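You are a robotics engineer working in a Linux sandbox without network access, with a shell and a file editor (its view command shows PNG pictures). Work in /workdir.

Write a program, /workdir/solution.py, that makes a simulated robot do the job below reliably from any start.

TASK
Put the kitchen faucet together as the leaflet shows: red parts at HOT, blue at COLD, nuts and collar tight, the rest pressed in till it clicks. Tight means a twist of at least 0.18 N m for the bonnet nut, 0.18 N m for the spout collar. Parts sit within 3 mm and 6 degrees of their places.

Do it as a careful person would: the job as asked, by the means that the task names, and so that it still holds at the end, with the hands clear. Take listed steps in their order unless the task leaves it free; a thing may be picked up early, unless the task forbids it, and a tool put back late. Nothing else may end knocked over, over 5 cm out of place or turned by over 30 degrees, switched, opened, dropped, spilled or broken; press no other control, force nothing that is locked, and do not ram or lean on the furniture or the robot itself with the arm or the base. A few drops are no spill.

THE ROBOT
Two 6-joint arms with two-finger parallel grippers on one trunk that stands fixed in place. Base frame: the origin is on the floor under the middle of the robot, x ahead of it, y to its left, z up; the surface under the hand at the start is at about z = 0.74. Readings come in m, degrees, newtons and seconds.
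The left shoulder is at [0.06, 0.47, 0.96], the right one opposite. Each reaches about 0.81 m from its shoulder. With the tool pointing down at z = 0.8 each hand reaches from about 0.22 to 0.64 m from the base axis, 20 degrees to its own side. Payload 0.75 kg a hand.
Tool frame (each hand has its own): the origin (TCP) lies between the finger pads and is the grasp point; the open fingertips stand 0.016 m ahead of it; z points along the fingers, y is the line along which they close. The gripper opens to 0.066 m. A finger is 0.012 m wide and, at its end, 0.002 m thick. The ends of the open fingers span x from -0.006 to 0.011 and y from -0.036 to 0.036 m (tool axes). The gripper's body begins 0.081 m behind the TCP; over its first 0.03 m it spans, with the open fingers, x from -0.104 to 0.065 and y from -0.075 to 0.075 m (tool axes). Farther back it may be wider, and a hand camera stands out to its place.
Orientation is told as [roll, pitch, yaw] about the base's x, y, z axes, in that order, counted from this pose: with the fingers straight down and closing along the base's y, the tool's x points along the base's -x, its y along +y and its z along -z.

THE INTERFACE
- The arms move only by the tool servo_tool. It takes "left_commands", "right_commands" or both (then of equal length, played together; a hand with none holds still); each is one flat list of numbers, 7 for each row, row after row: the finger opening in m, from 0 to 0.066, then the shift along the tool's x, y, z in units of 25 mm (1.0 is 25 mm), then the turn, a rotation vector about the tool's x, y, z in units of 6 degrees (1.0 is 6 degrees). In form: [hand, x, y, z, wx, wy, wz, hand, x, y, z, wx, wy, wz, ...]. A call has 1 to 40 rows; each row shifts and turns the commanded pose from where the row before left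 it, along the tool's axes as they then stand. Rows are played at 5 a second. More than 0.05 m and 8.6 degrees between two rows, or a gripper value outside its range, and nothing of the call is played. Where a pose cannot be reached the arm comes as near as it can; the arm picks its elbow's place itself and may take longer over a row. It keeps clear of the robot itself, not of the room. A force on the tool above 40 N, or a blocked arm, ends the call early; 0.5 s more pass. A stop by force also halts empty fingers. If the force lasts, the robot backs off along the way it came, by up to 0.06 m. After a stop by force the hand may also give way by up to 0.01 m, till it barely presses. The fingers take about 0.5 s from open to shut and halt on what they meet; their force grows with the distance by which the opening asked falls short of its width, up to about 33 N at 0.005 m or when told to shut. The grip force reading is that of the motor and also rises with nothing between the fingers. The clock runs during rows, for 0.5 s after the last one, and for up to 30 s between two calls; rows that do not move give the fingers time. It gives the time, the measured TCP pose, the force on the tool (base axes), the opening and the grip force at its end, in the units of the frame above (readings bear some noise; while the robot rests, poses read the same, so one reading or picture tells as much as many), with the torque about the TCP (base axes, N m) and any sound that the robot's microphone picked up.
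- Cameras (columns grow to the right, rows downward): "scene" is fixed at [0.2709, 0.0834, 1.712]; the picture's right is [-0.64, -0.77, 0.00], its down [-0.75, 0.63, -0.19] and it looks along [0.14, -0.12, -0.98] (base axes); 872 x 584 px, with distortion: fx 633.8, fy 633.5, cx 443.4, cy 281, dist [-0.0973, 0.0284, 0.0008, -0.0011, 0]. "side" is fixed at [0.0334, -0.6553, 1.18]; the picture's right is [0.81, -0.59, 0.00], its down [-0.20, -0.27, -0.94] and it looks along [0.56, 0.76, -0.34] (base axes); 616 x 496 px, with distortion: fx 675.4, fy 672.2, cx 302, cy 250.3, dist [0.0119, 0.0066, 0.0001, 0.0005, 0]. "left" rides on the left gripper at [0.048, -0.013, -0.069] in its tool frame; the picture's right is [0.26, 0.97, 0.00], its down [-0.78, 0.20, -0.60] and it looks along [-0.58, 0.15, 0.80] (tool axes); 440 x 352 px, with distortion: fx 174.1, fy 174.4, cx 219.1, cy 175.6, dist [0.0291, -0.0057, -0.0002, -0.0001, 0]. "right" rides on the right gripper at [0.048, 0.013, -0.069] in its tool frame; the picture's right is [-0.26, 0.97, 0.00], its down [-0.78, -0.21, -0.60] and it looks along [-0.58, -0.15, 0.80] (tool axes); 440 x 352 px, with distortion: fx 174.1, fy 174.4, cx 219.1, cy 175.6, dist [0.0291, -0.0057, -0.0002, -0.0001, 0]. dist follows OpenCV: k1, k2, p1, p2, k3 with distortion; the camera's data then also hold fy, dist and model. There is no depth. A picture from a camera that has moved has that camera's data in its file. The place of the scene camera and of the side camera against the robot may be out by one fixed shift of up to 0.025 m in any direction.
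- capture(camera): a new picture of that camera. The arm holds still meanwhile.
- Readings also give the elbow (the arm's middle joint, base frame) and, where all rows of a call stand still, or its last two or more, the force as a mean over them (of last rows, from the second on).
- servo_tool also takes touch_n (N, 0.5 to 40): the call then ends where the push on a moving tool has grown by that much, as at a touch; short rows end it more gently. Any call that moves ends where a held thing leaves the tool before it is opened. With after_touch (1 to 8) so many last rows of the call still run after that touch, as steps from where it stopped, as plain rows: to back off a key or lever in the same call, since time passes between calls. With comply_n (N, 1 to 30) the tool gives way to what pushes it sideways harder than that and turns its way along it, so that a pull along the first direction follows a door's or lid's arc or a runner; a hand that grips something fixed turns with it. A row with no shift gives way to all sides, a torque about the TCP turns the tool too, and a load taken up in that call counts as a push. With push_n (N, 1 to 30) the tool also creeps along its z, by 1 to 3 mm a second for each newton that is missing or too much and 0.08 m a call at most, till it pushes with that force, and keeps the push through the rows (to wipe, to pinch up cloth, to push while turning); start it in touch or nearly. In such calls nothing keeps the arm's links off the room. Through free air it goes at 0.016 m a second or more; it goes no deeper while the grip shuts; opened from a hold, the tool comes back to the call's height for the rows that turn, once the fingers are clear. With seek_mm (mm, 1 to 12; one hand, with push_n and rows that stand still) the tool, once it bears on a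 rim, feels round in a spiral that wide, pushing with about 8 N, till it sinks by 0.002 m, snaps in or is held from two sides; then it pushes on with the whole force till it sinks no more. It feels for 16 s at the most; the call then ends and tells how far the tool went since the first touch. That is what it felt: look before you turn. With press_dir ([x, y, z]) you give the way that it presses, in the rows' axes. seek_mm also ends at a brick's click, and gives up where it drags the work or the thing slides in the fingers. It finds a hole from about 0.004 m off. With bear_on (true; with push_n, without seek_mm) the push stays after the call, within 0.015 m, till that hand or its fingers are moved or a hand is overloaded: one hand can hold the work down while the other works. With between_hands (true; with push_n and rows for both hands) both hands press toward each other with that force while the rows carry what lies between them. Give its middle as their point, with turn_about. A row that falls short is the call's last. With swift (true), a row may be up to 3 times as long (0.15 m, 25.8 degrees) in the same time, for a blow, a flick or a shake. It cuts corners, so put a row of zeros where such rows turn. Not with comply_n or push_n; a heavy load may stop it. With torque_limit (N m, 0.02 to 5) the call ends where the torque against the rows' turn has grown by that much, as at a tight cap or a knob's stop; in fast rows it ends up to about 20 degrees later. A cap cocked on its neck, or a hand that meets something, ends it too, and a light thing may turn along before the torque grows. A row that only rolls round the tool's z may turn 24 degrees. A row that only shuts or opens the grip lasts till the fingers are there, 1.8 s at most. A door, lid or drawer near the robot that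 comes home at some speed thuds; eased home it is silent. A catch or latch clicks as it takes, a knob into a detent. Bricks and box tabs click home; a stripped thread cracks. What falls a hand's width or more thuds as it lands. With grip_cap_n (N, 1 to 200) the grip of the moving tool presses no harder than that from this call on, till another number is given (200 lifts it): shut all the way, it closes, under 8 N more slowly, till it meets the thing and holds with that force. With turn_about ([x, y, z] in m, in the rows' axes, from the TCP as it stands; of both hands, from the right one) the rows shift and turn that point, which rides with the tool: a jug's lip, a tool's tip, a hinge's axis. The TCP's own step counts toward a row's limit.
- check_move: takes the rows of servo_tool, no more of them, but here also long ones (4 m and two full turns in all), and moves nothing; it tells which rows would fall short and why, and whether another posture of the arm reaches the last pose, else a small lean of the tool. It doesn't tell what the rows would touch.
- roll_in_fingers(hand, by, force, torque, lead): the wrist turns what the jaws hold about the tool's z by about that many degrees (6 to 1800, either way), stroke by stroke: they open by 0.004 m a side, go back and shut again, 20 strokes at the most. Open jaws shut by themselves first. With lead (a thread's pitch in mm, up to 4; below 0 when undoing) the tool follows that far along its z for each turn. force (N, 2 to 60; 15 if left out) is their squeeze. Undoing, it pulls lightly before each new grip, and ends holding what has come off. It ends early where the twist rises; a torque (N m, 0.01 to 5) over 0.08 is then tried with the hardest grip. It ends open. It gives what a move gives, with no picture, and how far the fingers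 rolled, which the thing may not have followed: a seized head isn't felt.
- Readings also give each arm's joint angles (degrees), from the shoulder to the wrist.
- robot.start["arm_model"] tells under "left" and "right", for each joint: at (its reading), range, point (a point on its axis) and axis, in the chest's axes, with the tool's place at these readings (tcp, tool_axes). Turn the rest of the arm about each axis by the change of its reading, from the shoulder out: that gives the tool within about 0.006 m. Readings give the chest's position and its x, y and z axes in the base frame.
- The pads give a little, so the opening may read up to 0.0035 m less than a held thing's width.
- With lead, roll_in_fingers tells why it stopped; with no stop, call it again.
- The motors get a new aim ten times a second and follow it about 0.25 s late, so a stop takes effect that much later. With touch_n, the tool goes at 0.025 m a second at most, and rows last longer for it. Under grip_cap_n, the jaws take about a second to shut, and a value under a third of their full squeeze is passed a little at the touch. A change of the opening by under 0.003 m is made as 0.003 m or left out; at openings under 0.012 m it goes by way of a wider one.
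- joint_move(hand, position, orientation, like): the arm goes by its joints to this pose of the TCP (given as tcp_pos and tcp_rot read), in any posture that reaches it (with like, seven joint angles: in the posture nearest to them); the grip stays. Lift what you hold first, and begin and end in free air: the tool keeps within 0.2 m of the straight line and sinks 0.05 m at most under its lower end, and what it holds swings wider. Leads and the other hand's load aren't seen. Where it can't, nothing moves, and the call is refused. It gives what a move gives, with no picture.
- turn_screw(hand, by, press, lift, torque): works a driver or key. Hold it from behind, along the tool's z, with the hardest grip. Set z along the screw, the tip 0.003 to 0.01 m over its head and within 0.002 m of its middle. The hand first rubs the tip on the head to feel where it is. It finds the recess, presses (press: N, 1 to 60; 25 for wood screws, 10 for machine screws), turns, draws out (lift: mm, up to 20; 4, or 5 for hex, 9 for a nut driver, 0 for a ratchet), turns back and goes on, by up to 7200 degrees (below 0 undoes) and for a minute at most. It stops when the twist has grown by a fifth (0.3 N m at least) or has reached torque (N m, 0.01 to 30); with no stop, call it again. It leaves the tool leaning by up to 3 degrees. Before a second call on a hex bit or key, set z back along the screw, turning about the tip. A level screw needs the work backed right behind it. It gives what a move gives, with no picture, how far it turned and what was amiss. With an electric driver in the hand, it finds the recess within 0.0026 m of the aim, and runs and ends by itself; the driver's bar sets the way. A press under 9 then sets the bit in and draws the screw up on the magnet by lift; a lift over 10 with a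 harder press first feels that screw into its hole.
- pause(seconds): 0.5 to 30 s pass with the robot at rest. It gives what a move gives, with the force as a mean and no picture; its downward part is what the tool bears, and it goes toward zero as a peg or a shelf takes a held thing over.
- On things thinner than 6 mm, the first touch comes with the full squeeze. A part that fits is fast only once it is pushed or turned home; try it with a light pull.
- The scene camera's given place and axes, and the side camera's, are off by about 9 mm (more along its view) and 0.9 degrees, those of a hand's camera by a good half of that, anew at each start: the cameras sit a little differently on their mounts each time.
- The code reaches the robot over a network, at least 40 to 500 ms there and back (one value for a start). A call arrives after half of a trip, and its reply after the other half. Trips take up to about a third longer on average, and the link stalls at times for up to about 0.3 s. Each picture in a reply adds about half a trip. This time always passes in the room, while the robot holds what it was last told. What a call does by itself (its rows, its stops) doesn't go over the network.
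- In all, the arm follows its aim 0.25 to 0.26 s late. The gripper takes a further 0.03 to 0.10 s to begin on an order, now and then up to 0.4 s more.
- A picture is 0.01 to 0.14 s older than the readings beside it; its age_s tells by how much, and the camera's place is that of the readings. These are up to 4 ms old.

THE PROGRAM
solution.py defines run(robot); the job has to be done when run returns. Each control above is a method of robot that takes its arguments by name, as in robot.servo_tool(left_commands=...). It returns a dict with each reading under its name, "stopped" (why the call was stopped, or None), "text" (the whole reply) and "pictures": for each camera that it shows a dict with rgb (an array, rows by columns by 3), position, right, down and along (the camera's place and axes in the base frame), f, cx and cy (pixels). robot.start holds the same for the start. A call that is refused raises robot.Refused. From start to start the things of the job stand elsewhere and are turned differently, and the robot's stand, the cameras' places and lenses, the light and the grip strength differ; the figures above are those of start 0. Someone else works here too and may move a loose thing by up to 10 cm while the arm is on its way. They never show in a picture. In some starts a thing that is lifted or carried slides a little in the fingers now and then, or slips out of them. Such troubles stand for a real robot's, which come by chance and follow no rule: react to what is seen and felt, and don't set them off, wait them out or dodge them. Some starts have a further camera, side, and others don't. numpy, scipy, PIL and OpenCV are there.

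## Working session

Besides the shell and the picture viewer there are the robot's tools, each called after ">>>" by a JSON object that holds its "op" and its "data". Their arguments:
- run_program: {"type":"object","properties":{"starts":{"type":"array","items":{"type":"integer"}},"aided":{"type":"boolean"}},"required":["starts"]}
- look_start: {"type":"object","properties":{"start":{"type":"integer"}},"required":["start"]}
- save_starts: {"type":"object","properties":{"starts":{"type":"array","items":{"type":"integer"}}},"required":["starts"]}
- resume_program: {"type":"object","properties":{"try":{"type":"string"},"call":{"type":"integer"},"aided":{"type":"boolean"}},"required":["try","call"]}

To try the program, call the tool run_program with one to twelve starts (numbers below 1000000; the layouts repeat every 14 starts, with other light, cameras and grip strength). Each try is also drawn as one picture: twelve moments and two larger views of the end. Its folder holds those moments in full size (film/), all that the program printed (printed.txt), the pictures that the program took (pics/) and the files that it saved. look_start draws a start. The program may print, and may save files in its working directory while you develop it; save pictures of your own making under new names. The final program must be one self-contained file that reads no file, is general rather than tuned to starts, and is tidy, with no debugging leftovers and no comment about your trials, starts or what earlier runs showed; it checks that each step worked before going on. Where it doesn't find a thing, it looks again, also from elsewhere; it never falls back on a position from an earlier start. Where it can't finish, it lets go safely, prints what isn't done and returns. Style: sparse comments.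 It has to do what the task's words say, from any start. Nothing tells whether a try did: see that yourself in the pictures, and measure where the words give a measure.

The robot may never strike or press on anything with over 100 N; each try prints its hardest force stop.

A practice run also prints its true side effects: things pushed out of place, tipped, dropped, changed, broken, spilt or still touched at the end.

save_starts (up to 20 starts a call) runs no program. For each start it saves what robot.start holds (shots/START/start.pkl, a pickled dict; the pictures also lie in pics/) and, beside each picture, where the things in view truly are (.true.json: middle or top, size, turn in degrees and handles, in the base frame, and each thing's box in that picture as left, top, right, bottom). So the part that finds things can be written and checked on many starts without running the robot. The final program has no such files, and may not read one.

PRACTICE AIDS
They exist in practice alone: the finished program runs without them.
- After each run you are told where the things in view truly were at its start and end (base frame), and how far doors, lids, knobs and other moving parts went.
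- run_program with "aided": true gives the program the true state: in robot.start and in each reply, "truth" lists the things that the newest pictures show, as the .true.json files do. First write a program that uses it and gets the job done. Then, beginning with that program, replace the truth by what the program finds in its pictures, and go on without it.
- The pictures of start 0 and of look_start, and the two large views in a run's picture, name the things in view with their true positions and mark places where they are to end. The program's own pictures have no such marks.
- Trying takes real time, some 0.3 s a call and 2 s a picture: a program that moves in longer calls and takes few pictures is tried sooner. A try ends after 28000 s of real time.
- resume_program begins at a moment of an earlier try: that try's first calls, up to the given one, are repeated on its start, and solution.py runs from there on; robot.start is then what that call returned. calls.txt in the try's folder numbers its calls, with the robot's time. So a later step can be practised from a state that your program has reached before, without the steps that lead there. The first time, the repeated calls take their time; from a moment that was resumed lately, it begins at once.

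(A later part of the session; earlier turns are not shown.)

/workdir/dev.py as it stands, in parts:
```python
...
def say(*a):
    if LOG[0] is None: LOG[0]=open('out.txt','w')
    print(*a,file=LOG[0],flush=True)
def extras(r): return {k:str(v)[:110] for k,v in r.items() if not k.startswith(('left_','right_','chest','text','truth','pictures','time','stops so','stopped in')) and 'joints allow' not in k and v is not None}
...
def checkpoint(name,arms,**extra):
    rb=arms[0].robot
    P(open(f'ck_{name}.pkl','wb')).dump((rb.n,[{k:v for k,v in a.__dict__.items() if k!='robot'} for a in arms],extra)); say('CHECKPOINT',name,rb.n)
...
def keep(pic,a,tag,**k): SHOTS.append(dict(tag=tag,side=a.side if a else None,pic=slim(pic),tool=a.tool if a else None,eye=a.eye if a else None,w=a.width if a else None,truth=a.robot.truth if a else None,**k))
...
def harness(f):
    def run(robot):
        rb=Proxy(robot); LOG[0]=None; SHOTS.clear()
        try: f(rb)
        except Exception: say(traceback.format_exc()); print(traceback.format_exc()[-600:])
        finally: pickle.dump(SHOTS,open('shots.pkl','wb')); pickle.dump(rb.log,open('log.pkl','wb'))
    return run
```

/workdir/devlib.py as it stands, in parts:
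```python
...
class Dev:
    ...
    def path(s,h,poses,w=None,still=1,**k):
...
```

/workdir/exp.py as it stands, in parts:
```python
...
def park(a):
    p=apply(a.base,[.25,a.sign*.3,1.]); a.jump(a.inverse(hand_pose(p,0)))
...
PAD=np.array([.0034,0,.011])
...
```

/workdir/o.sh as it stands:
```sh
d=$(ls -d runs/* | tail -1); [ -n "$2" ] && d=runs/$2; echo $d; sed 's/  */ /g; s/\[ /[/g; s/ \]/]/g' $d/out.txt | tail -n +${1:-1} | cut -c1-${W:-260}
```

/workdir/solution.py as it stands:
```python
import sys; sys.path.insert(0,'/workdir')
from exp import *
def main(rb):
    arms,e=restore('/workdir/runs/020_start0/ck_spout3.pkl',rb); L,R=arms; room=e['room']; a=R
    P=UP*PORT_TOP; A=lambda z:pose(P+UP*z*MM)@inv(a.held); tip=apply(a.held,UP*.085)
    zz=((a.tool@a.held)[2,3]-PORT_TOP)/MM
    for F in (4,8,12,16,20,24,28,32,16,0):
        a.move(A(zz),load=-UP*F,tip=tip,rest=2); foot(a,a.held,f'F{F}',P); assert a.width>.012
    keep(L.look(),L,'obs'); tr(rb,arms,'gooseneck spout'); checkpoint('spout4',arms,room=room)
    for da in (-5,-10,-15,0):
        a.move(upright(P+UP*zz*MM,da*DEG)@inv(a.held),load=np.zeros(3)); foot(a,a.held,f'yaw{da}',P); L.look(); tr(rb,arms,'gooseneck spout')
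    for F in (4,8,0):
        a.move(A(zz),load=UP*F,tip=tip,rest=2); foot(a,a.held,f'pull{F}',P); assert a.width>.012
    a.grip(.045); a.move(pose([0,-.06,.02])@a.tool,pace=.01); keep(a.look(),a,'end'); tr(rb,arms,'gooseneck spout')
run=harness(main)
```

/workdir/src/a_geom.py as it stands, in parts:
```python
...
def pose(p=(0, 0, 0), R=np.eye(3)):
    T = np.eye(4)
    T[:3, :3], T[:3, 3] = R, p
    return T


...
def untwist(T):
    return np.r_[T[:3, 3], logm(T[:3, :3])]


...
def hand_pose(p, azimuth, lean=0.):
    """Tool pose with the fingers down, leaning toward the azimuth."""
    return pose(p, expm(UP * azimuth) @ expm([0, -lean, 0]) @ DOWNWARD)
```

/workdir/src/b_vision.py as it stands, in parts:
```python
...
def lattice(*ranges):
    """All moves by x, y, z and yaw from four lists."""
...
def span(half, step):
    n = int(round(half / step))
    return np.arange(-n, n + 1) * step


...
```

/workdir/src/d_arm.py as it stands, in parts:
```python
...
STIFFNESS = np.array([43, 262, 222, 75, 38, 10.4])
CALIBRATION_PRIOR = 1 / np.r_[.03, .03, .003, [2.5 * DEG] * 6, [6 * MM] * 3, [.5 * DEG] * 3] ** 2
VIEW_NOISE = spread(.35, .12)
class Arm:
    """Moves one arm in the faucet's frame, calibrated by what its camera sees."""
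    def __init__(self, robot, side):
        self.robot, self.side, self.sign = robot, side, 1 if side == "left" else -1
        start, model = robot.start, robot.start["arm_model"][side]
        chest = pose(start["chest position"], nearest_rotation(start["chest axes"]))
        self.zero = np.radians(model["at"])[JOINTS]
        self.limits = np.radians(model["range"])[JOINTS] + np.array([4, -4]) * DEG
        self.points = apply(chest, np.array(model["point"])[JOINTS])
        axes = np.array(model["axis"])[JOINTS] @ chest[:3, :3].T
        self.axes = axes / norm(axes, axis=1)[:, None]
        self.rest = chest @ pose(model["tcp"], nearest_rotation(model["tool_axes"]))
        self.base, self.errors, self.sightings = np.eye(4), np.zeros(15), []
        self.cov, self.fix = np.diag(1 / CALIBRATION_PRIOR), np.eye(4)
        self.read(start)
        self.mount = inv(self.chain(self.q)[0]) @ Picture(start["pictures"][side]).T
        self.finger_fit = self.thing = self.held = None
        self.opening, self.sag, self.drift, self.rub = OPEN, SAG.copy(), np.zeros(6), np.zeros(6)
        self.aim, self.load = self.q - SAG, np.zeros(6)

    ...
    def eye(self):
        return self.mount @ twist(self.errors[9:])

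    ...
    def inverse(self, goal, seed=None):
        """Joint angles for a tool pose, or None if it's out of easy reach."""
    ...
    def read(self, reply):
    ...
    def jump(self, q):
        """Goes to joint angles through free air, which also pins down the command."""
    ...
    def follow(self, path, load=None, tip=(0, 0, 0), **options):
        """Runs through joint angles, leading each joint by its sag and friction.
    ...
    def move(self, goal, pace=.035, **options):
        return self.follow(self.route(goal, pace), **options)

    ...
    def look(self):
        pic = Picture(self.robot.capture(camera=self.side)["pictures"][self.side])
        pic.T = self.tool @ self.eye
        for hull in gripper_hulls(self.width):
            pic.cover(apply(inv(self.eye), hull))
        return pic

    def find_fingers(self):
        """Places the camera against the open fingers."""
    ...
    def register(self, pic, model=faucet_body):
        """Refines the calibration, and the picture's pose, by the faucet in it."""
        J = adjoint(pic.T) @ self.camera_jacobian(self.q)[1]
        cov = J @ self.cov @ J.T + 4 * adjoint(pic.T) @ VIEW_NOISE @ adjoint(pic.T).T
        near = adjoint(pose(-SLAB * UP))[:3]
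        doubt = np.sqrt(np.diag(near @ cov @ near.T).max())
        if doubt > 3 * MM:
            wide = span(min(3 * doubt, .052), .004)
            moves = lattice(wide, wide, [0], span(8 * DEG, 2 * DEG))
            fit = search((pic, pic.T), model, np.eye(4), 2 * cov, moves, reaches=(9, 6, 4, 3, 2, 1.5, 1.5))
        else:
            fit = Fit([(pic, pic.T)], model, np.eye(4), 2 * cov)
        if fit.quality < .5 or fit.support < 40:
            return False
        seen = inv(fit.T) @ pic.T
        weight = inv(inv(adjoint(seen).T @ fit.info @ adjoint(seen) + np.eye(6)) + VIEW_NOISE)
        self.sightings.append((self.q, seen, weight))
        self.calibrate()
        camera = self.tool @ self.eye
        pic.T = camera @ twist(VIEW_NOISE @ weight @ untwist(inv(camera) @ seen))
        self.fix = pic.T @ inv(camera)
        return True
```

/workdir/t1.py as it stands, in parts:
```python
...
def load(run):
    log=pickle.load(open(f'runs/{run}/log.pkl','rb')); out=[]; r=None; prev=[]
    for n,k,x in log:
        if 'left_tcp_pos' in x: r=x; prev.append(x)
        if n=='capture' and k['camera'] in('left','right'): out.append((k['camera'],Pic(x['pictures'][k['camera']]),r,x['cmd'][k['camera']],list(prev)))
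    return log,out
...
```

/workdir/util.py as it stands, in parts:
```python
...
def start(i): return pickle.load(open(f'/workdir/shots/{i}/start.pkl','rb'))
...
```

View /workdir/v/a.png

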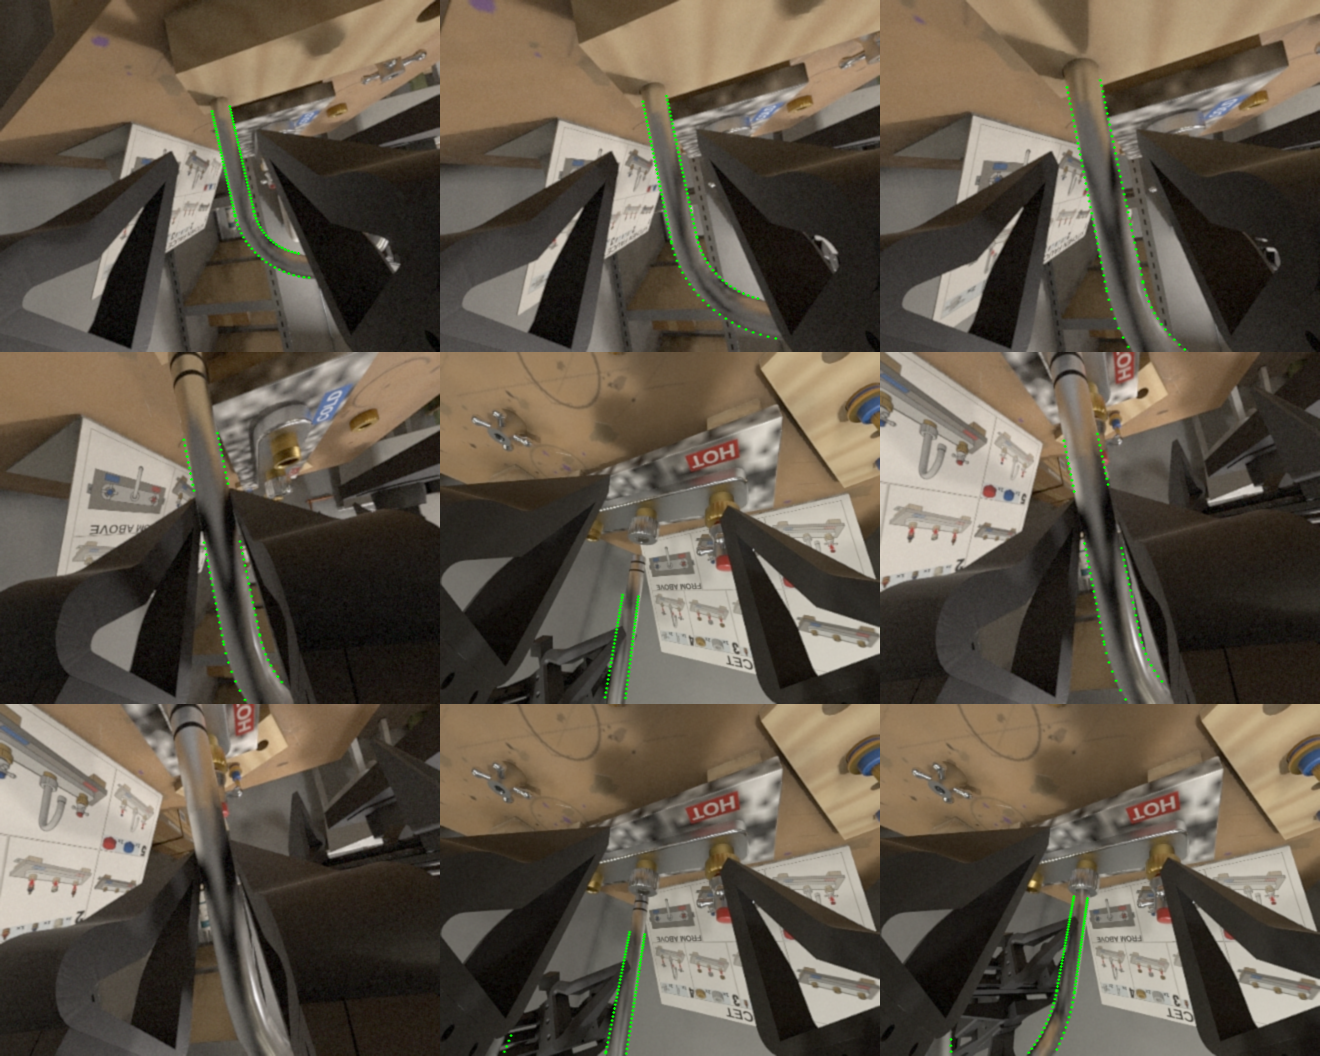

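```bash
cd /workdir
cat runs/008_start0/solution.py; W=190 sh o.sh 1 008_start0; python - <<'EOF'
import pickle,util
for run in ('013_start0','016_start0','018_start0','020_start0'):
    for n,name,k,r in pickle.load(open(f'runs/{run}/log.pkl','rb')):
        if r.get('stopped'): print(run,n,r['stopped'])
for i in range(14):
    s=util.start(i); print(i,s['left_tcp_pos'],s['right_tcp_pos'],list(s['pictures']))
EOF
```

```text
import sys; sys.path.insert(0,'/workdir')
from exp import *
def main(rb):
    arms,e=restore('/workdir/runs/007_start0/ck_hover.pkl',rb); L,R=arms; a=L; held=e['held']; tip=held[:3,3]
    port=HOT+UP*PORT_TOP; az=a.azimuth(port); lean=10*DEG
    for z in(0,-4,-12,-25): a.move(aimed(a,held,port+UP*z*MM,az),pace=.004,load=np.zeros(3)); foot(a,held,f'z{z}',port)
    for F in(5,10,20,30,33,0,-3,-6):
        a.move(aimed(a,held,port-UP*.025,az),load=-UP*F,tip=tip,rest=3); foot(a,held,f'F{F}',port)
    a.move(aimed(a,held,port-UP*.025,az),pace=.004,load=-UP*10,tip=tip); a.move(aimed(a,held,port-UP*.025,az),load=-UP*0,tip=tip); foot(a,held,'back',port)
    a.grip(.04); a.move(pose(UP*.08)@a.tool)
    c,t=where(arms,'bonnet nut')[0]; p=c*[1,1,0]+UP*.74
    held=pick(a,NUT,p,.011,a.azimuth(p),lean,.06); tip=held[:3,3]; az0=az; az=az0+45*DEG
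    a.move(aimed(a,held,port+UP*.08,az)); a.move(aimed(a,held,port+UP*.036,az),pace=.01)
    held,pic=inspect(a,NUT,held); say(a.register(pic),untwist(a.fix)*S6); keep(pic,a,'hover',held=held)
    g=aimed(a,held,port+UP*.01,az); a.move(g,pace=.006); say(a.settle(g,tip,.8*MM,4)); foot(a,held,'hover',port); checkpoint('nut',arms,held=held)
    for z in(4,1,-1,-3,-5,-8):
        a.move(aimed(a,held,port+UP*z*MM,az),pace=.004,load=np.zeros(3)); foot(a,held,f'z{z}',port)
        if (a.tool@held)[2,3]-port[2]>(z+2.5)*MM: break
    for k in range(6):
        for da in(45,15,-15,-45):
            z=(a.tool@held)[2,3]-port[2]; a.move(aimed(a,held,port+UP*z,az0+da*DEG),load=-UP*4,tip=tip,torque_limit=.4); foot(a,held,f'k{k} {da} {np.degrees(np.arctan2(*a.tool[:2,1]*[-1,1])-az0):.1f}',port)
        z=(a.tool@held)[2,3]-port[2]; a.move(aimed(a,held,port+UP*z,az0-45*DEG),load=UP*0,tip=tip); a.grip(.052); a.move(aimed(a,held,port+UP*z,az0+45*DEG)); a.grip(0); h2,_=inspect(a,NUT,held)
    checkpoint('nut2',arms,held=held)
run=harness(main)
runs/008_start0
66 t102 z0 foot [1.7 0.6 0.6] tilt [-0.2 -0.1] F [2.2 -0.8 2.2] M [0.02 0.17 0.06] w 14.6 lag [-0.2 0.6 0. 0.1 0.2 0.3] 
67 t103 z-4 foot [0.7 -0.1 -2.3] tilt [-0.1 -0.2] F [4.9 -4.9 8.8] M [0.15 0.31 -0.08] w 14.6 lag [-0.1 0.6 -0.1 -0.2 0.5 -0.2] 
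68 t105 z-12 foot [0.4 -0. -12.1] tilt [-0.2 -0.1] F [2.5 -1.1 2.9] M [0.06 0.11 -0.01] w 14.6 lag [0.1 0.5 0.4 -0.2 -0. -0.2] 
69 t106 z-25 foot [0.6 -0.3 -23.5] tilt [-0.2 -0.1] F [0.8 -1.8 3.7] M [0.09 0.14 -0.08] w 14.6 lag [0.3 0.5 0.1 -0.2 0.3 -0.1] 
70 t108 F5 foot [0.7 -0. -24.7] tilt [-0.2 -0.1] F [-0. -1. 8.4] M [-0.07 -0.08 -0.06] w 14.6 lag [0.3 -0.1 -0.1 -0.2 -0.4 -0.1] 
71 t110 F10 foot [0.5 0.1 -24.9] tilt [-0.1 -0.2] F [-3.8 2.7 11.2] M [-0.15 -0.11 -0.09] w 14.6 lag [0.3 -0.7 -0.8 -0.2 -0.3 -0.1] 
72 t112 F20 foot [0.5 -0. -25.1] tilt [-0.2 -0.1] F [7.9 -7.5 21.2] M [0.14 0.23 -0.05] w 14.6 lag [0.3 -2.1 -1.4 -0.1 -1.2 -0.1] 
73 t113 F30 foot [0.4 -0.3 -25.5] tilt [-0.1 -0.] F [8.3 -7.3 30.4] M [-0.13 -0.07 -0.05] w 14.6 lag [0.3 -3.3 -2.3 0. -1.7 -0.1] 
74 t115 F33 foot [0.5 -0.3 -25.6] tilt [-0.1 0.] F [12.8 -11.3 34.] M [0.15 0.36 -0.04] w 14.6 lag [0.3 -3.7 -2.6 -0. -1.9 -0.1] 
75 t118 F0 foot [0.1 0.6 -24.8] tilt [-0.1 -0.2] F [-5.6 4. 2.9] M [-0.08 -0.16 -0.09] w 14.6 lag [0.3 0.4 0.4 -0. -0. -0.1] 
76 t119 F-3 foot [0.6 -0.5 -22.2] tilt [0. 0.2] F [0.9 -1.7 -3.1] M [0.32 0.29 0.08] w 14.6 lag [0.2 2.2 0.9 0.2 0.6 -0.1] 
77 t120 F-6 foot [0.6 -0.4 -21.9] tilt [-0.2 -0.1] F [6. -5.4 -4.4] M [0.19 0.18 0.06] w 14.6 lag [-0. 2.5 1.2 0.1 0.8 -0.1] 
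79 t124 back foot [-0.1 0.3 -24.9] tilt [-0.1 -0.1] F [1.1 -1.4 5.] M [0.17 0.19 0.13] w 14.6 lag [0.3 0.4 0.4 -0.1 -0.1 0.1] 
locate bonnet nut 0.57 [-4.36 4.03 -0.06]
86 t135 at l p [-0.2 0.2 0.3 -0. 0.1 0.5] F [2.1 -1.1 2.3] M [0.09 0.08 -0.03] w 60.5 0.1 lag [-0.4 0.3 0. -0.5 -0.1 0.4] 
locate bonnet nut 0.73 [0.11 0.15 -0.05]
88 t136 grip l p [0.7 0.9 0.4 -0. -0. 0.8] F [0.4 0.4 3.7] M [-0.21 -0.09 0.02] w 36.7 33.0 lag [-0.3 0.3 0. 0.3 -0.1 -0.6] 
held 0.74 [0.1 0.1 0.1 0.2 -0.2 -0.] foot [5.56 0.03 21.63] sd [0.27 0.22 0.32 0.57 0.56 0.32]
held 0.86 [-0.1 -0. 0.3 -0.1 0.2 0.] foot [5.52 0.05 21.9] sd [0.24 0.21 0.29 0.53 0.51 0.32]
True [0.42 0.47 0.07 0.03 -0.03 -0.04]
True
95 t148 hover foot [0.2 0.7 11.5] tilt [-0. 0.2] F [-0.5 -1.5 2.] M [0.05 0.11 0.03] w 36.7 lag [0.2 0.4 0.4 0.4 0.1 -0.3] 
CHECKPOINT nut 95
96 t150 z4 foot [0.2 1.1 2.4] tilt [0.1 0.1] F [2. -1.9 2.1] M [0.11 0.05 0.12] w 36.7 lag [-0.4 0.4 0.6 0.3 -0.1 -0.] 
97 t151 z1 foot [0.6 0.5 -0.1] tilt [-0.1 -0.1] F [-5.6 5.1 1.5] M [-0.01 0.13 0.11] w 36.7 lag [-0.3 0.5 1. 0.1 -0. 0.3] 
98 t152 z-1 foot [-0.3 -0.3 -3.5] tilt [-0.1 0.] F [3.5 -2.1 2.] M [0.02 0.09 0.06] w 36.7 lag [-0.2 0.4 0.7 -0.1 -0.4 0.2] 
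99 t153 z-3 foot [0.1 -0.3 -4.8] tilt [0.3 0.2] F [0.5 -0.8 1.4] M [-0.17 0.03 0.02] w 36.7 lag [-0.1 0.6 0.8 0.3 -0.1 -0.2] 
100 t154 z-5 foot [-0.1 -0.2 -4.7] tilt [0.3 0.2] F [2.2 -1.3 -2.8] M [-0.26 -0.23 -0.09] w 36.7 lag [-0.3 1.8 0. 0.6 0.4 -0.7] 
101 t155 z-8 foot [0.3 -0.4 -5.1] tilt [-0.3 -0.1] F [4.7 -5.3 10.2] M [0.06 0.29 -0.03] w 36.7 lag [-0.1 0.2 0.1 0. 0.4 -0.4] 
102 t156 k0 45 45.0 foot [0.1 -0.4 -5.1] tilt [-0.2 0.1] F [-1.4 1.3 8.5] M [-0. -0.15 -0.08] w 36.7 lag [0.2 -0.2 0.1 -0.7 -0.4 0.1] 
103 t158 k0 15 14.9 foot [0.3 -0.3 -5.4] tilt [-0.1 0.2] F [3.3 -3.7 9.5] M [0.05 -0. 0.13] w 36.7 lag [0.1 -0.2 0.1 -0.2 -0.5 0.1] 
104 t161 k0 -15 -15.0 foot [0.1 -0.3 -5.5] tilt [-0.3 -0.] F [-0.3 -0.5 8.] M [-0.03 0.12 0.11] w 36.7 lag [0.2 -0.2 0.1 0.2 -0.5 0.3] 
105 t163 k0 -45 -45.0 foot [0.2 -0.2 -5.8] tilt [-0.6 -0.2] F [-7. 2.9 4.6] M [-0.25 -0.14 0.12] w 36.7 lag [0.4 -0.4 0.5 0.2 -0.9 0.5] 
held 0.15 [0.2 -0.1 0.2 -0. 0.2 -0.] foot [5.77 -0.06 22.04] sd [0.37 0.36 0.46 1.19 0.94 0.34]
111 t173 k1 45 45.1 foot [-1.2 -0.3 -10.4] tilt [0.1 0.2] F [-6.5 6.7 5.8] M [0.09 -0.24 -0.01] w 36.7 lag [0.2 -0.3 0.5 -0.4 -0.5 -0.3] 
112 t175 k1 15 15.0 foot [-1. 0.2 -10.8] tilt [0.4 0.1] F [1.2 -0.4 9.6] M [0.07 0.04 0.08] w 36.7 lag [0.1 -0.1 0.1 0. -0.1 -0.] 
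113 t177 k1 -15 -15.1 foot [-0.3 0.6 -11.] tilt [0. -0.2] F [4. -4. 9.8] M [0.26 0.07 0.1] w 36.4 lag [0.2 -0.2 0.2 0.2 -0.2 0.2] 
114 t180 k1 -45 -45.2 foot [-0.1 0.9 -11.6] tilt [-0.3 -0.4] F [-5.6 3.2 8.5] M [0.09 -0.01 0.09] w 36.4 lag [0.3 -0.2 0.3 0.2 -0.4 0.2] 
held 0.19 [-0.5 0. -0.2 0. -0.5 -0.] foot [4.87 0.05 21.77] sd [0.42 0.47 0.5 1.11 0.87 0.34]
120 t189 k2 45 45.3 foot [0.6 -0.3 -13.2] tilt [0.1 0.] F [6.6 -4.4 10.8] M [0.11 0.14 0.05] w 36.7 lag [-0.3 0.2 -0.4 -0.5 0.1 0.4] 
121 t192 k2 15 15.0 foot [0.5 -0.6 -13.2] tilt [0.3 -0.] F [6.8 -6.8 10.1] M [0.21 0.18 0.14] w 36.4 lag [0. 0.3 -0.7 -0. 0.4 -0.] 
122 t194 k2 -15 -15.2 foot [0.4 -0.7 -13.5] tilt [-0.2 -0.1] F [-1.7 1.6 6.7] M [-0.09 -0.08 0.1] w 36.4 lag [0.2 0.1 -0.1 0.2 -0.3 0.2] 
123 t196 k2 -45 -45.3 foot [0.2 -0.5 -13.6] tilt [-0.5 -0.2] F [-1.6 0.8 6.2] M [-0.15 0.14 0.12] w 36.4 lag [0.3 -0.2 0.3 0.3 -0.6 0.2] 
held 0.22 [0.1 0. -0.2 -0. -0.1 0.] foot [5.58 0.08 21.75] sd [0.36 0.26 0.42 1.11 1. 0.33]
129 t206 k3 45 45.2 foot [0. -0.4 -14.3] tilt [-0.1 0.3] F [-5. 6.3 3.9] M [-0.03 -0.21 0.05] w 36.4 lag [-0.1 -0.1 0.5 -0.5 -0.7 0.4] 
130 t208 k3 15 15.2 foot [0.1 -0.1 -14.7] tilt [0.5 -0.2] F [6.7 -7. 10.4] M [0.17 0.18 0.13] w 36.4 lag [0. 0.4 -0.7 -0.1 0.5 0.2] 
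131 t210 k3 -15 -15.1 foot [0.2 -0.2 -14.7] tilt [0.2 -0.3] F [5.2 -5.2 7.4] M [0.11 0.11 0.15] w 36.4 lag [0.2 0.4 -0.6 0.2 0.4 0.2] 
132 t212 k3 -45 -45.3 foot [0. -0.1 -15.2] tilt [-0.5 -0.3] F [-4.6 1.2 5.4] M [-0.02 -0.04 0.12] w 36.4 lag [0.3 -0.2 0.5 0.2 -0.7 0.2] 
held 0.17 [0. -0. -0.2 0. -0.4 -0.] foot [5.38 0.03 21.77] sd [0.35 0.29 0.43 0.98 0.95 0.34]
138 t222 k4 45 45.0 foot [0.9 -0.5 -15.6] tilt [-0.1 0.3] F [2.7 -0.3 5.3] M [0.16 0.03 0.14] w 36.7 lag [-0.4 0.1 0.2 -0.5 -0.7 0.2] 
139 t224 k4 15 15.0 foot [1. -0.9 -16.] tilt [0.1 0.2] F [8.2 -8.1 8.5] M [0.18 0.14 0.13] w 36.4 lag [0. 0.3 -0.2 -0.1 -0.4 0.1] 
140 t227 k4 -15 -15.0 foot [0.6 -1. -16.4] tilt [-0.3 -0.2] F [5.6 -5. 6.3] M [-0.09 0.15 0.1] w 36.4 lag [0.3 0.2 -0.1 0. -0.5 0.5] 
141 t229 k4 -45 -45.5 foot [0.4 -0.9 -16.6] tilt [-0.5 -0.2] F [-2.5 0. 4.8] M [0.02 -0.18 0.1] w 36.4 lag [0.3 -0. 0.3 0.3 -0.7 0.1] 
held 0.23 [-0.1 -0. 0.1 0.1 -0.1 -0.] foot [5.41 0.02 21.98] sd [0.41 0.39 0.48 1. 0.91 0.33]
147 t239 k5 45 44.9 foot [-1. -0.4 -16.2] tilt [0.2 0.2] F [-7.3 5.6 4.8] M [0.08 -0.17 0.06] w 36.4 lag [0.1 -0.1 0.5 -0.3 -0.6 0.] 
148 t241 k5 15 15.2 foot [-0.8 0.2 -16.6] tilt [0.6 -0.2] F [8. -6.2 9.5] M [0.33 0.1 0.08] w 36.4 lag [0.1 0.3 -0.4 -0.1 0.4 0.4] 
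149 t243 k5 -15 -15.0 foot [-0.2 0.5 -16.9] tilt [0.1 -0.5] F [4.3 -4.6 9.6] M [-0.01 0.23 0.11] w 36.4 lag [0.2 0.3 -0.2 -0. 0.1 0.5] 
150 t246 k5 -45 -45.5 foot [0.2 0.7 -16.9] tilt [-0.4 -0.3] F [2.8 -4.8 8.] M [0.14 0.07 0.09] w 36.4 lag [0.2 -0.2 0.6 0.3 -0.7 -0.1] 
held 0.24 [-0. -0. 0. 0. -0.2 -0.] foot [5.39 0.01 21.93] sd [0.36 0.32 0.42 1.04 0.84 0.33]
CHECKPOINT nut2 155
013_start0 226 stopped in row 3 (left hand): the force on the tool passed its limit at 40 N (the readings are from after the stop); the commanded pose is now the measured one
016_start0 358 stopped in row 1 (right hand): the force on the tool passed its limit at 61 N (the readings are from after the stop); the commanded pose is now the measured one
016_start0 393 stopped in row 1 (right hand): the force on the tool passed its limit at 56 N (the readings are from after the stop); the commanded pose is now the measured one
016_start0 423 stopped in row 1 (right hand): the force on the tool passed its limit at 66 N (the readings are from after the stop); the commanded pose is now the measured one
016_start0 426 stopped in row 10 (right hand): the held thing left the tool; the commanded pose is now the measured one
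018_start0 350 stopped in row 4 (right hand): the torque grew by the amount asked; the commanded pose is now the measured one
020_start0 500 stopped in row 4 (right hand): the held thing left the tool; the commanded pose is now the measured one
0 [0.3344, 0.1133, 1.0131] [0.3117, -0.1672, 1.0843] ['scene', 'right', 'left', 'side']
1 [0.2641, 0.1207, 1.0707] [0.2666, -0.1113, 1.0692] ['scene', 'right', 'left', 'side']
2 [0.3205, 0.1489, 1.0136] [0.2591, -0.1297, 1.0993] ['scene', 'right', 'left', 'side']
3 [0.3196, 0.153, 1.0142] [0.3121, -0.1663, 1.0777] ['scene', 'right', 'left', 'side']
4 [0.3362, 0.1079, 1.0135] [0.3023, -0.1836, 1.1215] ['scene', 'right', 'left', 'side']
5 [0.3244, 0.1407, 1.0355] [0.2774, -0.0786, 1.0557] ['scene', 'right', 'left', 'side']
6 [0.2774, 0.0847, 1.062] [0.3733, -0.1872, 1.0142] ['scene', 'right', 'left', 'side']
7 [0.3162, 0.1597, 1.0466] [0.2681, -0.1079, 1.0794] ['scene', 'right', 'left', 'side']
8 [0.3267, 0.135, 1.0354] [0.3246, -0.139, 1.0143] ['scene', 'right', 'left', 'side']
9 [0.3285, 0.1324, 1.0356] [0.3257, -0.1365, 1.0382] ['scene', 'right', 'left', 'side']
10 [0.3384, 0.102, 1.013] [0.3211, -0.1474, 1.0408] ['scene', 'right', 'left', 'side']
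11 [0.3223, 0.147, 1.0567] [0.3058, -0.1789, 1.0837] ['scene', 'right', 'left', 'side']
12 [0.3403, 0.0929, 1.0131] [0.2588, -0.1294, 1.0976] ['scene', 'right', 'left', 'side']
13 [0.3295, 0.1281, 1.0135] [0.3124, -0.1666, 1.0967] ['scene', 'right', 'left', 'side']
```

```bash
cd /workdir; python - <<'EOF'
s=open('src/d_arm.py').read()
s=s.replace("""            wide = span(min(3 * doubt, .052), .004)
            moves = lattice(wide, wide, [0], span(8 * DEG, 2 * DEG))""","""            wide = span(min(3 * doubt, .12), .004)
            moves = lattice(wide, wide, [0], span(12 * DEG, 2 * DEG))""")
s=s.replace("np.r_[.03, .03, .003,","np.r_[.04, .04, .003,")
s=s.replace("self.base, self.errors, self.sightings = np.eye(4), np.zeros(15), []","self.base, self.errors, self.sightings = pose([-.5, 0, 0]), np.zeros(15), []")
open('src/d_arm.py','w').write(s)
EOF
cat > solution.py <<'EOF'
import sys; sys.path.insert(0,'/workdir')
from exp import *
V=[(-.13,.11,1.04,-15,5),(-.06,.20,1.03,-90,0),(-.08,.14,1.03,50,0),(-.21,.17,.94,-10,0),(-.19,.05,.92,-80,0),(-.17,.04,.93,30,0),(-.06,.07,.93,-40,10),(0,.03,.92,-50,30)]
def main(rb):
    arms=[Arm(rb,s) for s in('left','right')]; F=[]; rng=np.random.default_rng(int(rb.start['left_tcp_pos'][0]*1e4))
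    park(arms[1])
    for a in arms:
        s=a.sign
        for i,(x,y,z,az,th) in enumerate(V):
            g=hand_pose([x,y*s,z],az*s*DEG,th*DEG)
            if a.inverse(g) is None: say('unreachable',a.side,i); continue
            if i==0: a.jump(a.inverse(g)); say('fingers',a.find_fingers())
            else: a.move(g); F.append((a.side,a.q,a.aim,a.rub.copy()))
            t=time.process_time(); pic=a.look(); T0=pic.T; ok=a.register(pic); say(a.side,i,ok,(untwist(inv(T0)@pic.T)*S6).round(1),round(time.process_time()-t,1),extras(a.reply) or ''); keep(pic,a,'cal',q=a.q,ok=ok)
            if i>=3:
                for k in range(2):
                    a.follow([a.q+rng.choice([-1,1],6)*.6*DEG]); F.append((a.side,a.q,a.aim,a.rub.copy()))
        say(a.errors[:3]*1000,np.degrees(a.errors[3:9]),a.errors[9:]*S6)
        a.move(hand_pose([-.15,s*.1,1.03],-20*s*DEG)); park(a)
    checkpoint('cal',arms,F=F)
run=harness(main)
EOF
```

```text
(no output)
```

>>> {"op": "run_program", "data": {"starts": [28,29,30,31,32,33,34], "aided": true}}

```text
start 28: the program ran to its end; ended at 99 s after 59 calls; force stops 0; side effects: none; picture: runs/022_start28/film.png
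truly, at the start (base frame, m): red valve cartridge middle [0.429, 0.197, 0.772], turned -62.0 degrees; blue valve cartridge middle [0.478, 0.223, 0.772], turned -62.0 degrees; spout bushing middle [0.423, -0.247, 0.778], turned -91.0 degrees; bonnet nut middle [0.29, 0.197, 0.749], turned -89.0 degrees; bonnet nut middle [0.347, 0.052, 0.749], turned -88.0 degrees; cross handle middle [0.415, 0.003, 0.756], turned -98.0 degrees; cross handle middle [0.362, -0.123, 0.756], turned -56.0 degrees; red index button middle [0.522, 0.247, 0.76], turned -62.0 degrees; blue index button middle [0.562, 0.268, 0.76], turned -62.0 degrees; spout collar middle [0.289, -0.029, 0.752], turned -75.0 degrees; gooseneck spout middle [0.518, -0.215, 0.852], turned -91.0 degrees; spout board middle [0.499, -0.233, 0.762], turned -91.0 degrees; cartridge board middle [0.493, 0.231, 0.749], turned -62.0 degrees
truly, at the end (base frame, m): red valve cartridge middle [0.429, 0.197, 0.772], turned -62.0 degrees; blue valve cartridge middle [0.478, 0.223, 0.772], turned -62.0 degrees; spout bushing middle [0.423, -0.247, 0.778], turned -91.0 degrees; bonnet nut middle [0.29, 0.197, 0.749], turned -89.0 degrees; bonnet nut middle [0.347, 0.052, 0.749], turned -88.0 degrees; cross handle middle [0.415, 0.003, 0.756], turned -98.0 degrees; cross handle middle [0.362, -0.123, 0.756], turned -56.0 degrees; red index button middle [0.522, 0.247, 0.76], turned -62.0 degrees; blue index button middle [0.562, 0.268, 0.76], turned -62.0 degrees; spout collar middle [0.289, -0.029, 0.752], turned -75.0 degrees; gooseneck spout middle [0.518, -0.215, 0.852], turned -91.0 degrees; spout board middle [0.499, -0.233, 0.762], turned -91.0 degrees; cartridge board middle [0.493, 0.231, 0.749], turned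 -62.0 degrees

start 29: the program ran to its end; ended at 110 s after 59 calls; force stops 0; side effects: none; picture: runs/022_start29/film.png
truly, at the start (base frame, m): red valve cartridge middle [0.406, 0.26, 0.772], turned -98.0 degrees; blue valve cartridge middle [0.46, 0.252, 0.772], turned -98.0 degrees; spout bushing middle [0.406, -0.261, 0.778], turned -86.0 degrees; bonnet nut middle [0.423, 0.142, 0.749], turned -104.0 degrees; bonnet nut middle [0.35, 0.131, 0.749], turned -80.0 degrees; cross handle middle [0.34, -0.067, 0.756], turned -70.0 degrees; cross handle middle [0.332, -0.157, 0.756], turned -89.0 degrees; red index button middle [0.51, 0.245, 0.76], turned -98.0 degrees; blue index button middle [0.554, 0.239, 0.76], turned -98.0 degrees; spout collar middle [0.331, 0.022, 0.752], turned -85.0 degrees; gooseneck spout middle [0.498, -0.221, 0.852], turned -86.0 degrees; spout board middle [0.48, -0.24, 0.762], turned -86.0 degrees; cartridge board middle [0.477, 0.25, 0.749], turned -98.0 degrees
truly, at the end (base frame, m): red valve cartridge middle [0.406, 0.26, 0.772], turned -98.0 degrees; blue valve cartridge middle [0.46, 0.252, 0.772], turned -98.0 degrees; spout bushing middle [0.406, -0.261, 0.778], turned -86.0 degrees; bonnet nut middle [0.423, 0.142, 0.749], turned -104.0 degrees; bonnet nut middle [0.35, 0.131, 0.749], turned -80.0 degrees; cross handle middle [0.34, -0.067, 0.756], turned -70.0 degrees; cross handle middle [0.332, -0.157, 0.756], turned -89.0 degrees; red index button middle [0.51, 0.245, 0.76], turned -98.0 degrees; blue index button middle [0.554, 0.239, 0.76], turned -98.0 degrees; spout collar middle [0.331, 0.022, 0.752], turned -85.0 degrees; gooseneck spout middle [0.498, -0.221, 0.852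], turned -86.0 degrees; spout board middle [0.48, -0.24, 0.762], turned -86.0 degrees; cartridge board middle [0.477, 0.25, 0.749], turned -98.0 degrees

start 30: the program ran to its end; ended at 100 s after 59 calls; force stops 0; side effects: none; picture: runs/022_start30/film.png
truly, at the start (base frame, m): red valve cartridge middle [0.419, 0.249, 0.772], turned -89.0 degrees; blue valve cartridge middle [0.474, 0.25, 0.772], turned -89.0 degrees; spout bushing middle [0.426, -0.229, 0.778], turned -97.0 degrees; bonnet nut middle [0.338, 0.261, 0.749], turned -81.0 degrees; bonnet nut middle [0.293, 0.109, 0.749], turned -53.0 degrees; cross handle middle [0.384, -0.084, 0.756], turned -115.0 degrees; cross handle middle [0.343, -0.204, 0.756], turned -58.0 degrees; red index button middle [0.524, 0.251, 0.76], turned -89.0 degrees; blue index button middle [0.569, 0.252, 0.76], turned -89.0 degrees; spout collar middle [0.319, 0.038, 0.752], turned -105.0 degrees; gooseneck spout middle [0.524, -0.207, 0.852], turned -97.0 degrees; spout board middle [0.504, -0.223, 0.762], turned -97.0 degrees; cartridge board middle [0.492, 0.251, 0.749], turned -89.0 degrees
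truly, at the end (base frame, m): red valve cartridge middle [0.419, 0.249, 0.772], turned -89.0 degrees; blue valve cartridge middle [0.474, 0.25, 0.772], turned -89.0 degrees; spout bushing middle [0.426, -0.229, 0.778], turned -97.0 degrees; bonnet nut middle [0.338, 0.261, 0.749], turned -81.0 degrees; bonnet nut middle [0.293, 0.109, 0.749], turned -53.0 degrees; cross handle middle [0.384, -0.084, 0.756], turned -115.0 degrees; cross handle middle [0.343, -0.204, 0.756], turned -58.0 degrees; red index button middle [0.524, 0.251, 0.76], turned -89.0 degrees; blue index button middle [0.569, 0.252, 0.76], turned -89.0 degrees; spout collar middle [0.319, 0.038, 0.752], turned -105.0 degrees; gooseneck spout middle [0.524, -0.207, 0.852], turned -97.0 degrees; cartridge board middle [0.492, 0.251, 0.749], turned -89.0 degrees; spout board middle [0.504, -0.223, 0.762], turned -97.0 degrees

start 31: the program ran to its end; ended at 112 s after 59 calls; force stops 0; side effects: none; picture: runs/022_start31/film.png
truly, at the start (base frame, m): red valve cartridge middle [0.41, 0.219, 0.772], turned -72.0 degrees; blue valve cartridge middle [0.462, 0.237, 0.772], turned -72.0 degrees; spout bushing middle [0.404, -0.241, 0.778], turned -82.0 degrees; bonnet nut middle [0.325, 0.196, 0.749], turned -73.0 degrees; bonnet nut middle [0.409, 0.023, 0.749], turned -86.0 degrees; cross handle middle [0.304, -0.079, 0.756], turned -53.0 degrees; cross handle middle [0.314, -0.226, 0.756], turned -61.0 degrees; red index button middle [0.509, 0.252, 0.76], turned -72.0 degrees; blue index button middle [0.552, 0.266, 0.76], turned -72.0 degrees; spout collar middle [0.419, 0.088, 0.752], turned -67.0 degrees; gooseneck spout middle [0.493, -0.195, 0.852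], turned -82.0 degrees; spout board middle [0.477, -0.215, 0.762], turned -82.0 degrees; cartridge board middle [0.478, 0.242, 0.749], turned -72.0 degrees
truly, at the end (base frame, m): red valve cartridge middle [0.41, 0.219, 0.772], turned -72.0 degrees; blue valve cartridge middle [0.462, 0.237, 0.772], turned -72.0 degrees; spout bushing middle [0.404, -0.241, 0.778], turned -82.0 degrees; bonnet nut middle [0.325, 0.196, 0.749], turned -73.0 degrees; bonnet nut middle [0.409, 0.023, 0.749], turned -86.0 degrees; cross handle middle [0.304, -0.079, 0.756], turned -53.0 degrees; cross handle middle [0.314, -0.226, 0.756], turned -61.0 degrees; red index button middle [0.509, 0.252, 0.76], turned -72.0 degrees; blue index button middle [0.552, 0.266, 0.76], turned -72.0 degrees; spout collar middle [0.419, 0.088, 0.752], turned -67.0 degrees; gooseneck spout middle [0.493, -0.195, 0.852], turned -82.0 degrees; spout board middle [0.477, -0.215, 0.762], turned -82.0 degrees; cartridge board middle [0.478, 0.242, 0.749], turned -72.0 degrees

start 32: the program ran to its end; ended at 117 s after 59 calls; force stops 1, the hardest at 42 N; side effects: none; picture: runs/022_start32/film.png
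truly, at the start (base frame, m): red valve cartridge middle [0.427, 0.263, 0.772], turned -92.0 degrees; blue valve cartridge middle [0.482, 0.261, 0.772], turned -92.0 degrees; spout bushing middle [0.4, -0.285, 0.778], turned -77.0 degrees; bonnet nut middle [0.355, 0.243, 0.749], turned -87.0 degrees; bonnet nut middle [0.275, 0.027, 0.749], turned -88.0 degrees; cross handle middle [0.384, -0.053, 0.756], turned -113.0 degrees; cross handle middle [0.319, -0.234, 0.756], turned -56.0 degrees; red index button middle [0.531, 0.259, 0.76], turned -92.0 degrees; blue index button middle [0.576, 0.257, 0.76], turned -92.0 degrees; spout collar middle [0.421, 0.155, 0.752], turned -89.0 degrees; gooseneck spout middle [0.485, -0.231, 0.852], turned -77.0 degrees; spout board middle [0.471, -0.253, 0.762], turned -77.0 degrees; wall plate middle [0.653, 0.715, 0.951], turned -93.0 degrees; wall plate middle [0.651, 0.622, 0.957], turned -93.0 degrees; wall plate middle [0.651, 0.623, 0.951], turned -94.0 degrees
truly, at the end (base frame, m): red valve cartridge middle [0.427, 0.263, 0.772], turned -92.0 degrees; blue valve cartridge middle [0.482, 0.261, 0.772], turned -92.0 degrees; spout bushing middle [0.4, -0.285, 0.778], turned -77.0 degrees; bonnet nut middle [0.355, 0.243, 0.749], turned -87.0 degrees; bonnet nut middle [0.275, 0.027, 0.749], turned -88.0 degrees; cross handle middle [0.384, -0.053, 0.756], turned -113.0 degrees; cross handle middle [0.319, -0.234, 0.756], turned -56.0 degrees; red index button middle [0.531, 0.259, 0.76], turned -92.0 degrees; blue index button middle [0.576, 0.257, 0.76], turned -92.0 degrees; spout collar middle [0.421, 0.155, 0.752], turned -89.0 degrees; gooseneck spout middle [0.485, -0.231, 0.852], turned -77.0 degrees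; spout board middle [0.471, -0.253, 0.762], turned -77.0 degrees; cartridge board middle [0.499, 0.26, 0.749], turned -92.0 degrees

start 33: the program ran to its end; ended at 123 s after 59 calls; force stops 0; side effects: none; picture: runs/022_start33/film.png
truly, at the start (base frame, m): red valve cartridge middle [0.399, 0.23, 0.772], turned -84.0 degrees; blue valve cartridge middle [0.453, 0.236, 0.772], turned -84.0 degrees; spout bushing middle [0.397, -0.251, 0.778], turned -88.0 degrees; bonnet nut middle [0.309, 0.246, 0.749], turned -77.0 degrees; bonnet nut middle [0.314, 0.146, 0.749], turned -72.0 degrees; cross handle middle [0.413, 0.045, 0.756], turned -101.0 degrees; cross handle middle [0.358, -0.063, 0.756], turned -107.0 degrees; red index button middle [0.503, 0.241, 0.76], turned -84.0 degrees; blue index button middle [0.548, 0.246, 0.76], turned -84.0 degrees; spout collar middle [0.331, 0.059, 0.752], turned -89.0 degrees; gooseneck spout middle [0.49, -0.213, 0.852], turned -88.0 degrees; spout board middle [0.473, -0.231, 0.762], turned -88.0 degrees; cartridge board middle [0.471, 0.238, 0.749], turned -84.0 degrees
truly, at the end (base frame, m): red valve cartridge middle [0.399, 0.23, 0.772], turned -84.0 degrees; blue valve cartridge middle [0.453, 0.236, 0.772], turned -84.0 degrees; spout bushing middle [0.397, -0.251, 0.778], turned -88.0 degrees; bonnet nut middle [0.309, 0.246, 0.749], turned -77.0 degrees; bonnet nut middle [0.314, 0.146, 0.749], turned -72.0 degrees; cross handle middle [0.413, 0.045, 0.756], turned -101.0 degrees; cross handle middle [0.358, -0.063, 0.756], turned -107.0 degrees; red index button middle [0.503, 0.241, 0.76], turned -84.0 degrees; blue index button middle [0.548, 0.246, 0.76],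 turned -84.0 degrees; spout collar middle [0.331, 0.059, 0.752], turned -89.0 degrees; gooseneck spout middle [0.49, -0.213, 0.852], turned -88.0 degrees; spout board middle [0.473, -0.231, 0.762], turned -88.0 degrees; cartridge board middle [0.471, 0.238, 0.749], turned -84.0 degrees

start 34: the program ran to its end; ended at 114 s after 59 calls; force stops 0; side effects: none; picture: runs/022_start34/film.png
truly, at the start (base frame, m): red valve cartridge middle [0.424, 0.25, 0.772], turned -96.0 degrees; blue valve cartridge middle [0.479, 0.244, 0.772], turned -96.0 degrees; spout bushing middle [0.451, -0.301, 0.778], turned -69.0 degrees; bonnet nut middle [0.43, 0.135, 0.749], turned -101.0 degrees; bonnet nut middle [0.29, 0.086, 0.749], turned -59.0 degrees; cross handle middle [0.371, -0.064, 0.756], turned -94.0 degrees; cross handle middle [0.338, -0.18, 0.756], turned -34.0 degrees; red index button middle [0.529, 0.238, 0.76], turned -96.0 degrees; blue index button middle [0.574, 0.234, 0.76], turned -96.0 degrees; spout collar middle [0.41, 0.062, 0.752], turned -65.0 degrees; gooseneck spout middle [0.528, -0.236, 0.852], turned -69.0 degrees; spout board middle [0.517, -0.259, 0.762], turned -69.0 degrees; cartridge board middle [0.496, 0.242, 0.749], turned -96.0 degrees
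truly, at the end (base frame, m): red valve cartridge middle [0.424, 0.25, 0.772], turned -96.0 degrees; blue valve cartridge middle [0.479, 0.244, 0.772], turned -96.0 degrees; spout bushing middle [0.451, -0.301, 0.778], turned -69.0 degrees; bonnet nut middle [0.43, 0.135, 0.749], turned -101.0 degrees; bonnet nut middle [0.29, 0.086, 0.749], turned -59.0 degrees; cross handle middle [0.371, -0.064, 0.756], turned -94.0 degrees; cross handle middle [0.338, -0.18, 0.756], turned -34.0 degrees; red index button middle [0.529, 0.238, 0.76], turned -96.0 degrees; blue index button middle [0.574, 0.234, 0.76], turned -96.0 degrees; spout collar middle [0.41, 0.062, 0.752], turned -65.0 degrees; gooseneck spout middle [0.528, -0.236, 0.852], turned -69.0 degrees; cartridge board middle [0.496, 0.242, 0.749], turned -96.0 degrees; spout board middle [0.517, -0.259, 0.762], turned -69.0 degrees
```

```bash
cd /workdir; ls runs | tail -8; for r in $(ls runs | tail -7 | head -3); do sh o.sh 1 $r; done
```

```text
021_start0
022_start28
022_start29
022_start30
022_start31
022_start32
022_start33
022_start34
runs/022_start28
fingers True
left 0 True [3.5 -2.4 -4.3 3. 2. -1.9] 3.7 
left 1 True [0.8 1.4 0.7 0.3 0.1 -0.4] 0.2 
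left 2 True [1.3 -0.5 0.2 -0.1 0.1 0.] 0.0 
left 3 True [5.3 -0.9 1. -0. -0.1 -0.2] 0.0 
left 4 True [0.4 0.2 0.1 0. -0. -0.1] 0.0 
left 5 True [0.1 0.1 -0.3 -0. -0.1 0.] 0.0 
left 6 True [0.1 0.2 -0.5 -0. 0. -0.] 0.0 
left 7 True [-0. -0.2 -0.1 0. -0.1 0.1] 0.0 
[-0.67 1.02 2.04] [-0.62 -0.24 0.84 2.1 1.78 2.59] [0.92 2.32 9.98 -0.19 0.11 0.09]
fingers True
right 0 True [1.5 -5.7 -10.2 2.5 1.1 4.4] 3.6 
right 1 True [0.7 -1.3 -0.7 0.1 0. -0.1] 0.2 
right 2 True [-0. 0.2 -0.1 0.1 -0. 0.] 0.0 
right 3 True [-1.1 -0.2 0.3 -0. -0. -0.] 0.0 
right 4 True [1.3 -0.9 -1. -0.1 -0.1 -0.1] 0.0 
right 5 True [0.1 -0. 0. -0. 0. -0.] 0.0 
right 6 True [-0.3 -0.3 -0. -0. -0. 0.] 0.0 
right 7 True [0. 0.4 0.1 -0.1 0.1 -0.] 0.0 
[-13.98 -2.36 0.21] [-1.31 -0.34 0.25 4.07 -1.3 1.48] [-2.87 -0.25 5.89 0.2 0.01 0.41]
CHECKPOINT cal 59
runs/022_start29
fingers True
left 0 True [2.6 -6.2 -4.9 -0.2 0.4 0.4] 3.5 
left 1 True [-1.1 2.6 1.4 0.3 -0. -0.3] 0.2 
left 2 True [0.5 -0.2 0. -0.1 0.2 0.1] 0.0 
left 3 True [1.4 -0.3 0.4 -0. -0. -0.] 0.0 
left 4 True [0.1 -0.1 0.3 -0.1 -0. -0.1] 0.0 
left 5 True [0.3 -0.1 -0.1 0. -0. 0.] 0.0 
left 6 True [0.3 -0. -0.1 -0.1 0.1 -0.] 0.0 
left 7 True [-0.2 -0. 0. -0.1 -0. 0.1] 0.0 
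[-6.74 -1.55 1.28] [0.15 -0.24 0.68 -0.53 0.23 0.34] [-0.77 5.09 1.76 -0.42 0.14 -0.18]
fingers True
right 0 True [2.8 -6. -8.4 0.8 0.1 2.4] 3.4 
right 1 True [-0.2 -1.3 -0.3 -0.1 0.2 0.1] 0.2 
right 2 True [-0.4 -0.1 0.5 -0.1 0. 0.1] 0.0 
right 3 True [-2.4 -0.6 0.5 0. 0. 0.1] 0.0 
right 4 True [1. -0.8 -0.6 -0. -0.1 -0.1] 0.0 
right 5 True [0.2 0.2 -0. -0. 0. -0.] 0.0 
right 6 True [-0. 0. -0.1 -0. 0. 0.] 0.0 
right 7 True [-0.1 -0.1 -0.5 -0. -0. -0.] 0.0 
[-11.9 -1.08 1.22] [-0.54 -0.19 0.45 1.67 -0.98 1.35] [2.37 -3.02 -4.55 -0.34 0.24 0.02]
CHECKPOINT cal 59
runs/022_start30
fingers True
left 0 True [4.8 1.1 -1. -0.8 1.7 2.7] 3.6 
left 1 True [-4. 3.7 4.2 1.4 1.1 0.1] 0.2 
left 2 True [0.9 -0.5 0.2 -0.1 0.2 0.1] 0.0 
left 3 True [3.3 -2.3 -0.5 -0.2 -0.1 0.1] 0.2 
left 4 True [0.4 0.3 0.6 -0. -0. -0.] 0.0 
left 5 True [0.2 -0.1 -0.2 -0. 0. -0.] 0.0 
left 6 True [0.4 -0.2 -0.2 -0.1 0.1 0.] 0.0 
left 7 True [-0.4 -0.3 -0. -0.1 0.1 0.3] 0.0 
[-4.43 -4.9 4.28] [1.07 0.32 0.63 -3.99 0.93 0.32] [1.57 4.75 11.87 0.15 0.59 -0.01]
fingers True
right 0 True [7.2 -11.6 -8.8 -1.3 0.9 2.3] 3.6 
right 1 True [-1.1 -1.6 -0.3 -0.8 0.2 -0.] 0.2 
right 2 True [-0.5 -0.2 0.2 -0. -0. 0.] 0.0 
right 3 True [-2. -0.4 0.4 -0.1 -0. 0.1] 0.0 
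right 4 True [0.6 -0.4 -0.6 -0.1 -0.1 -0.1] 0.0 
right 5 True [0.2 -0.1 0.4 -0. -0.1 -0.1] 0.0 
right 6 True [-0.1 0.1 -0.3 -0.1 -0.1 0.] 0.0 
right 7 True [0.1 -0.2 -0.3 -0.1 -0. -0.1] 0.0 
[-19.31 0.89 1.33] [-0.44 -0.15 0.59 0.88 -3.13 0.57] [1.57 -1.32 -8.86 -0.47 -0.59 -0.26]
CHECKPOINT cal 59
```

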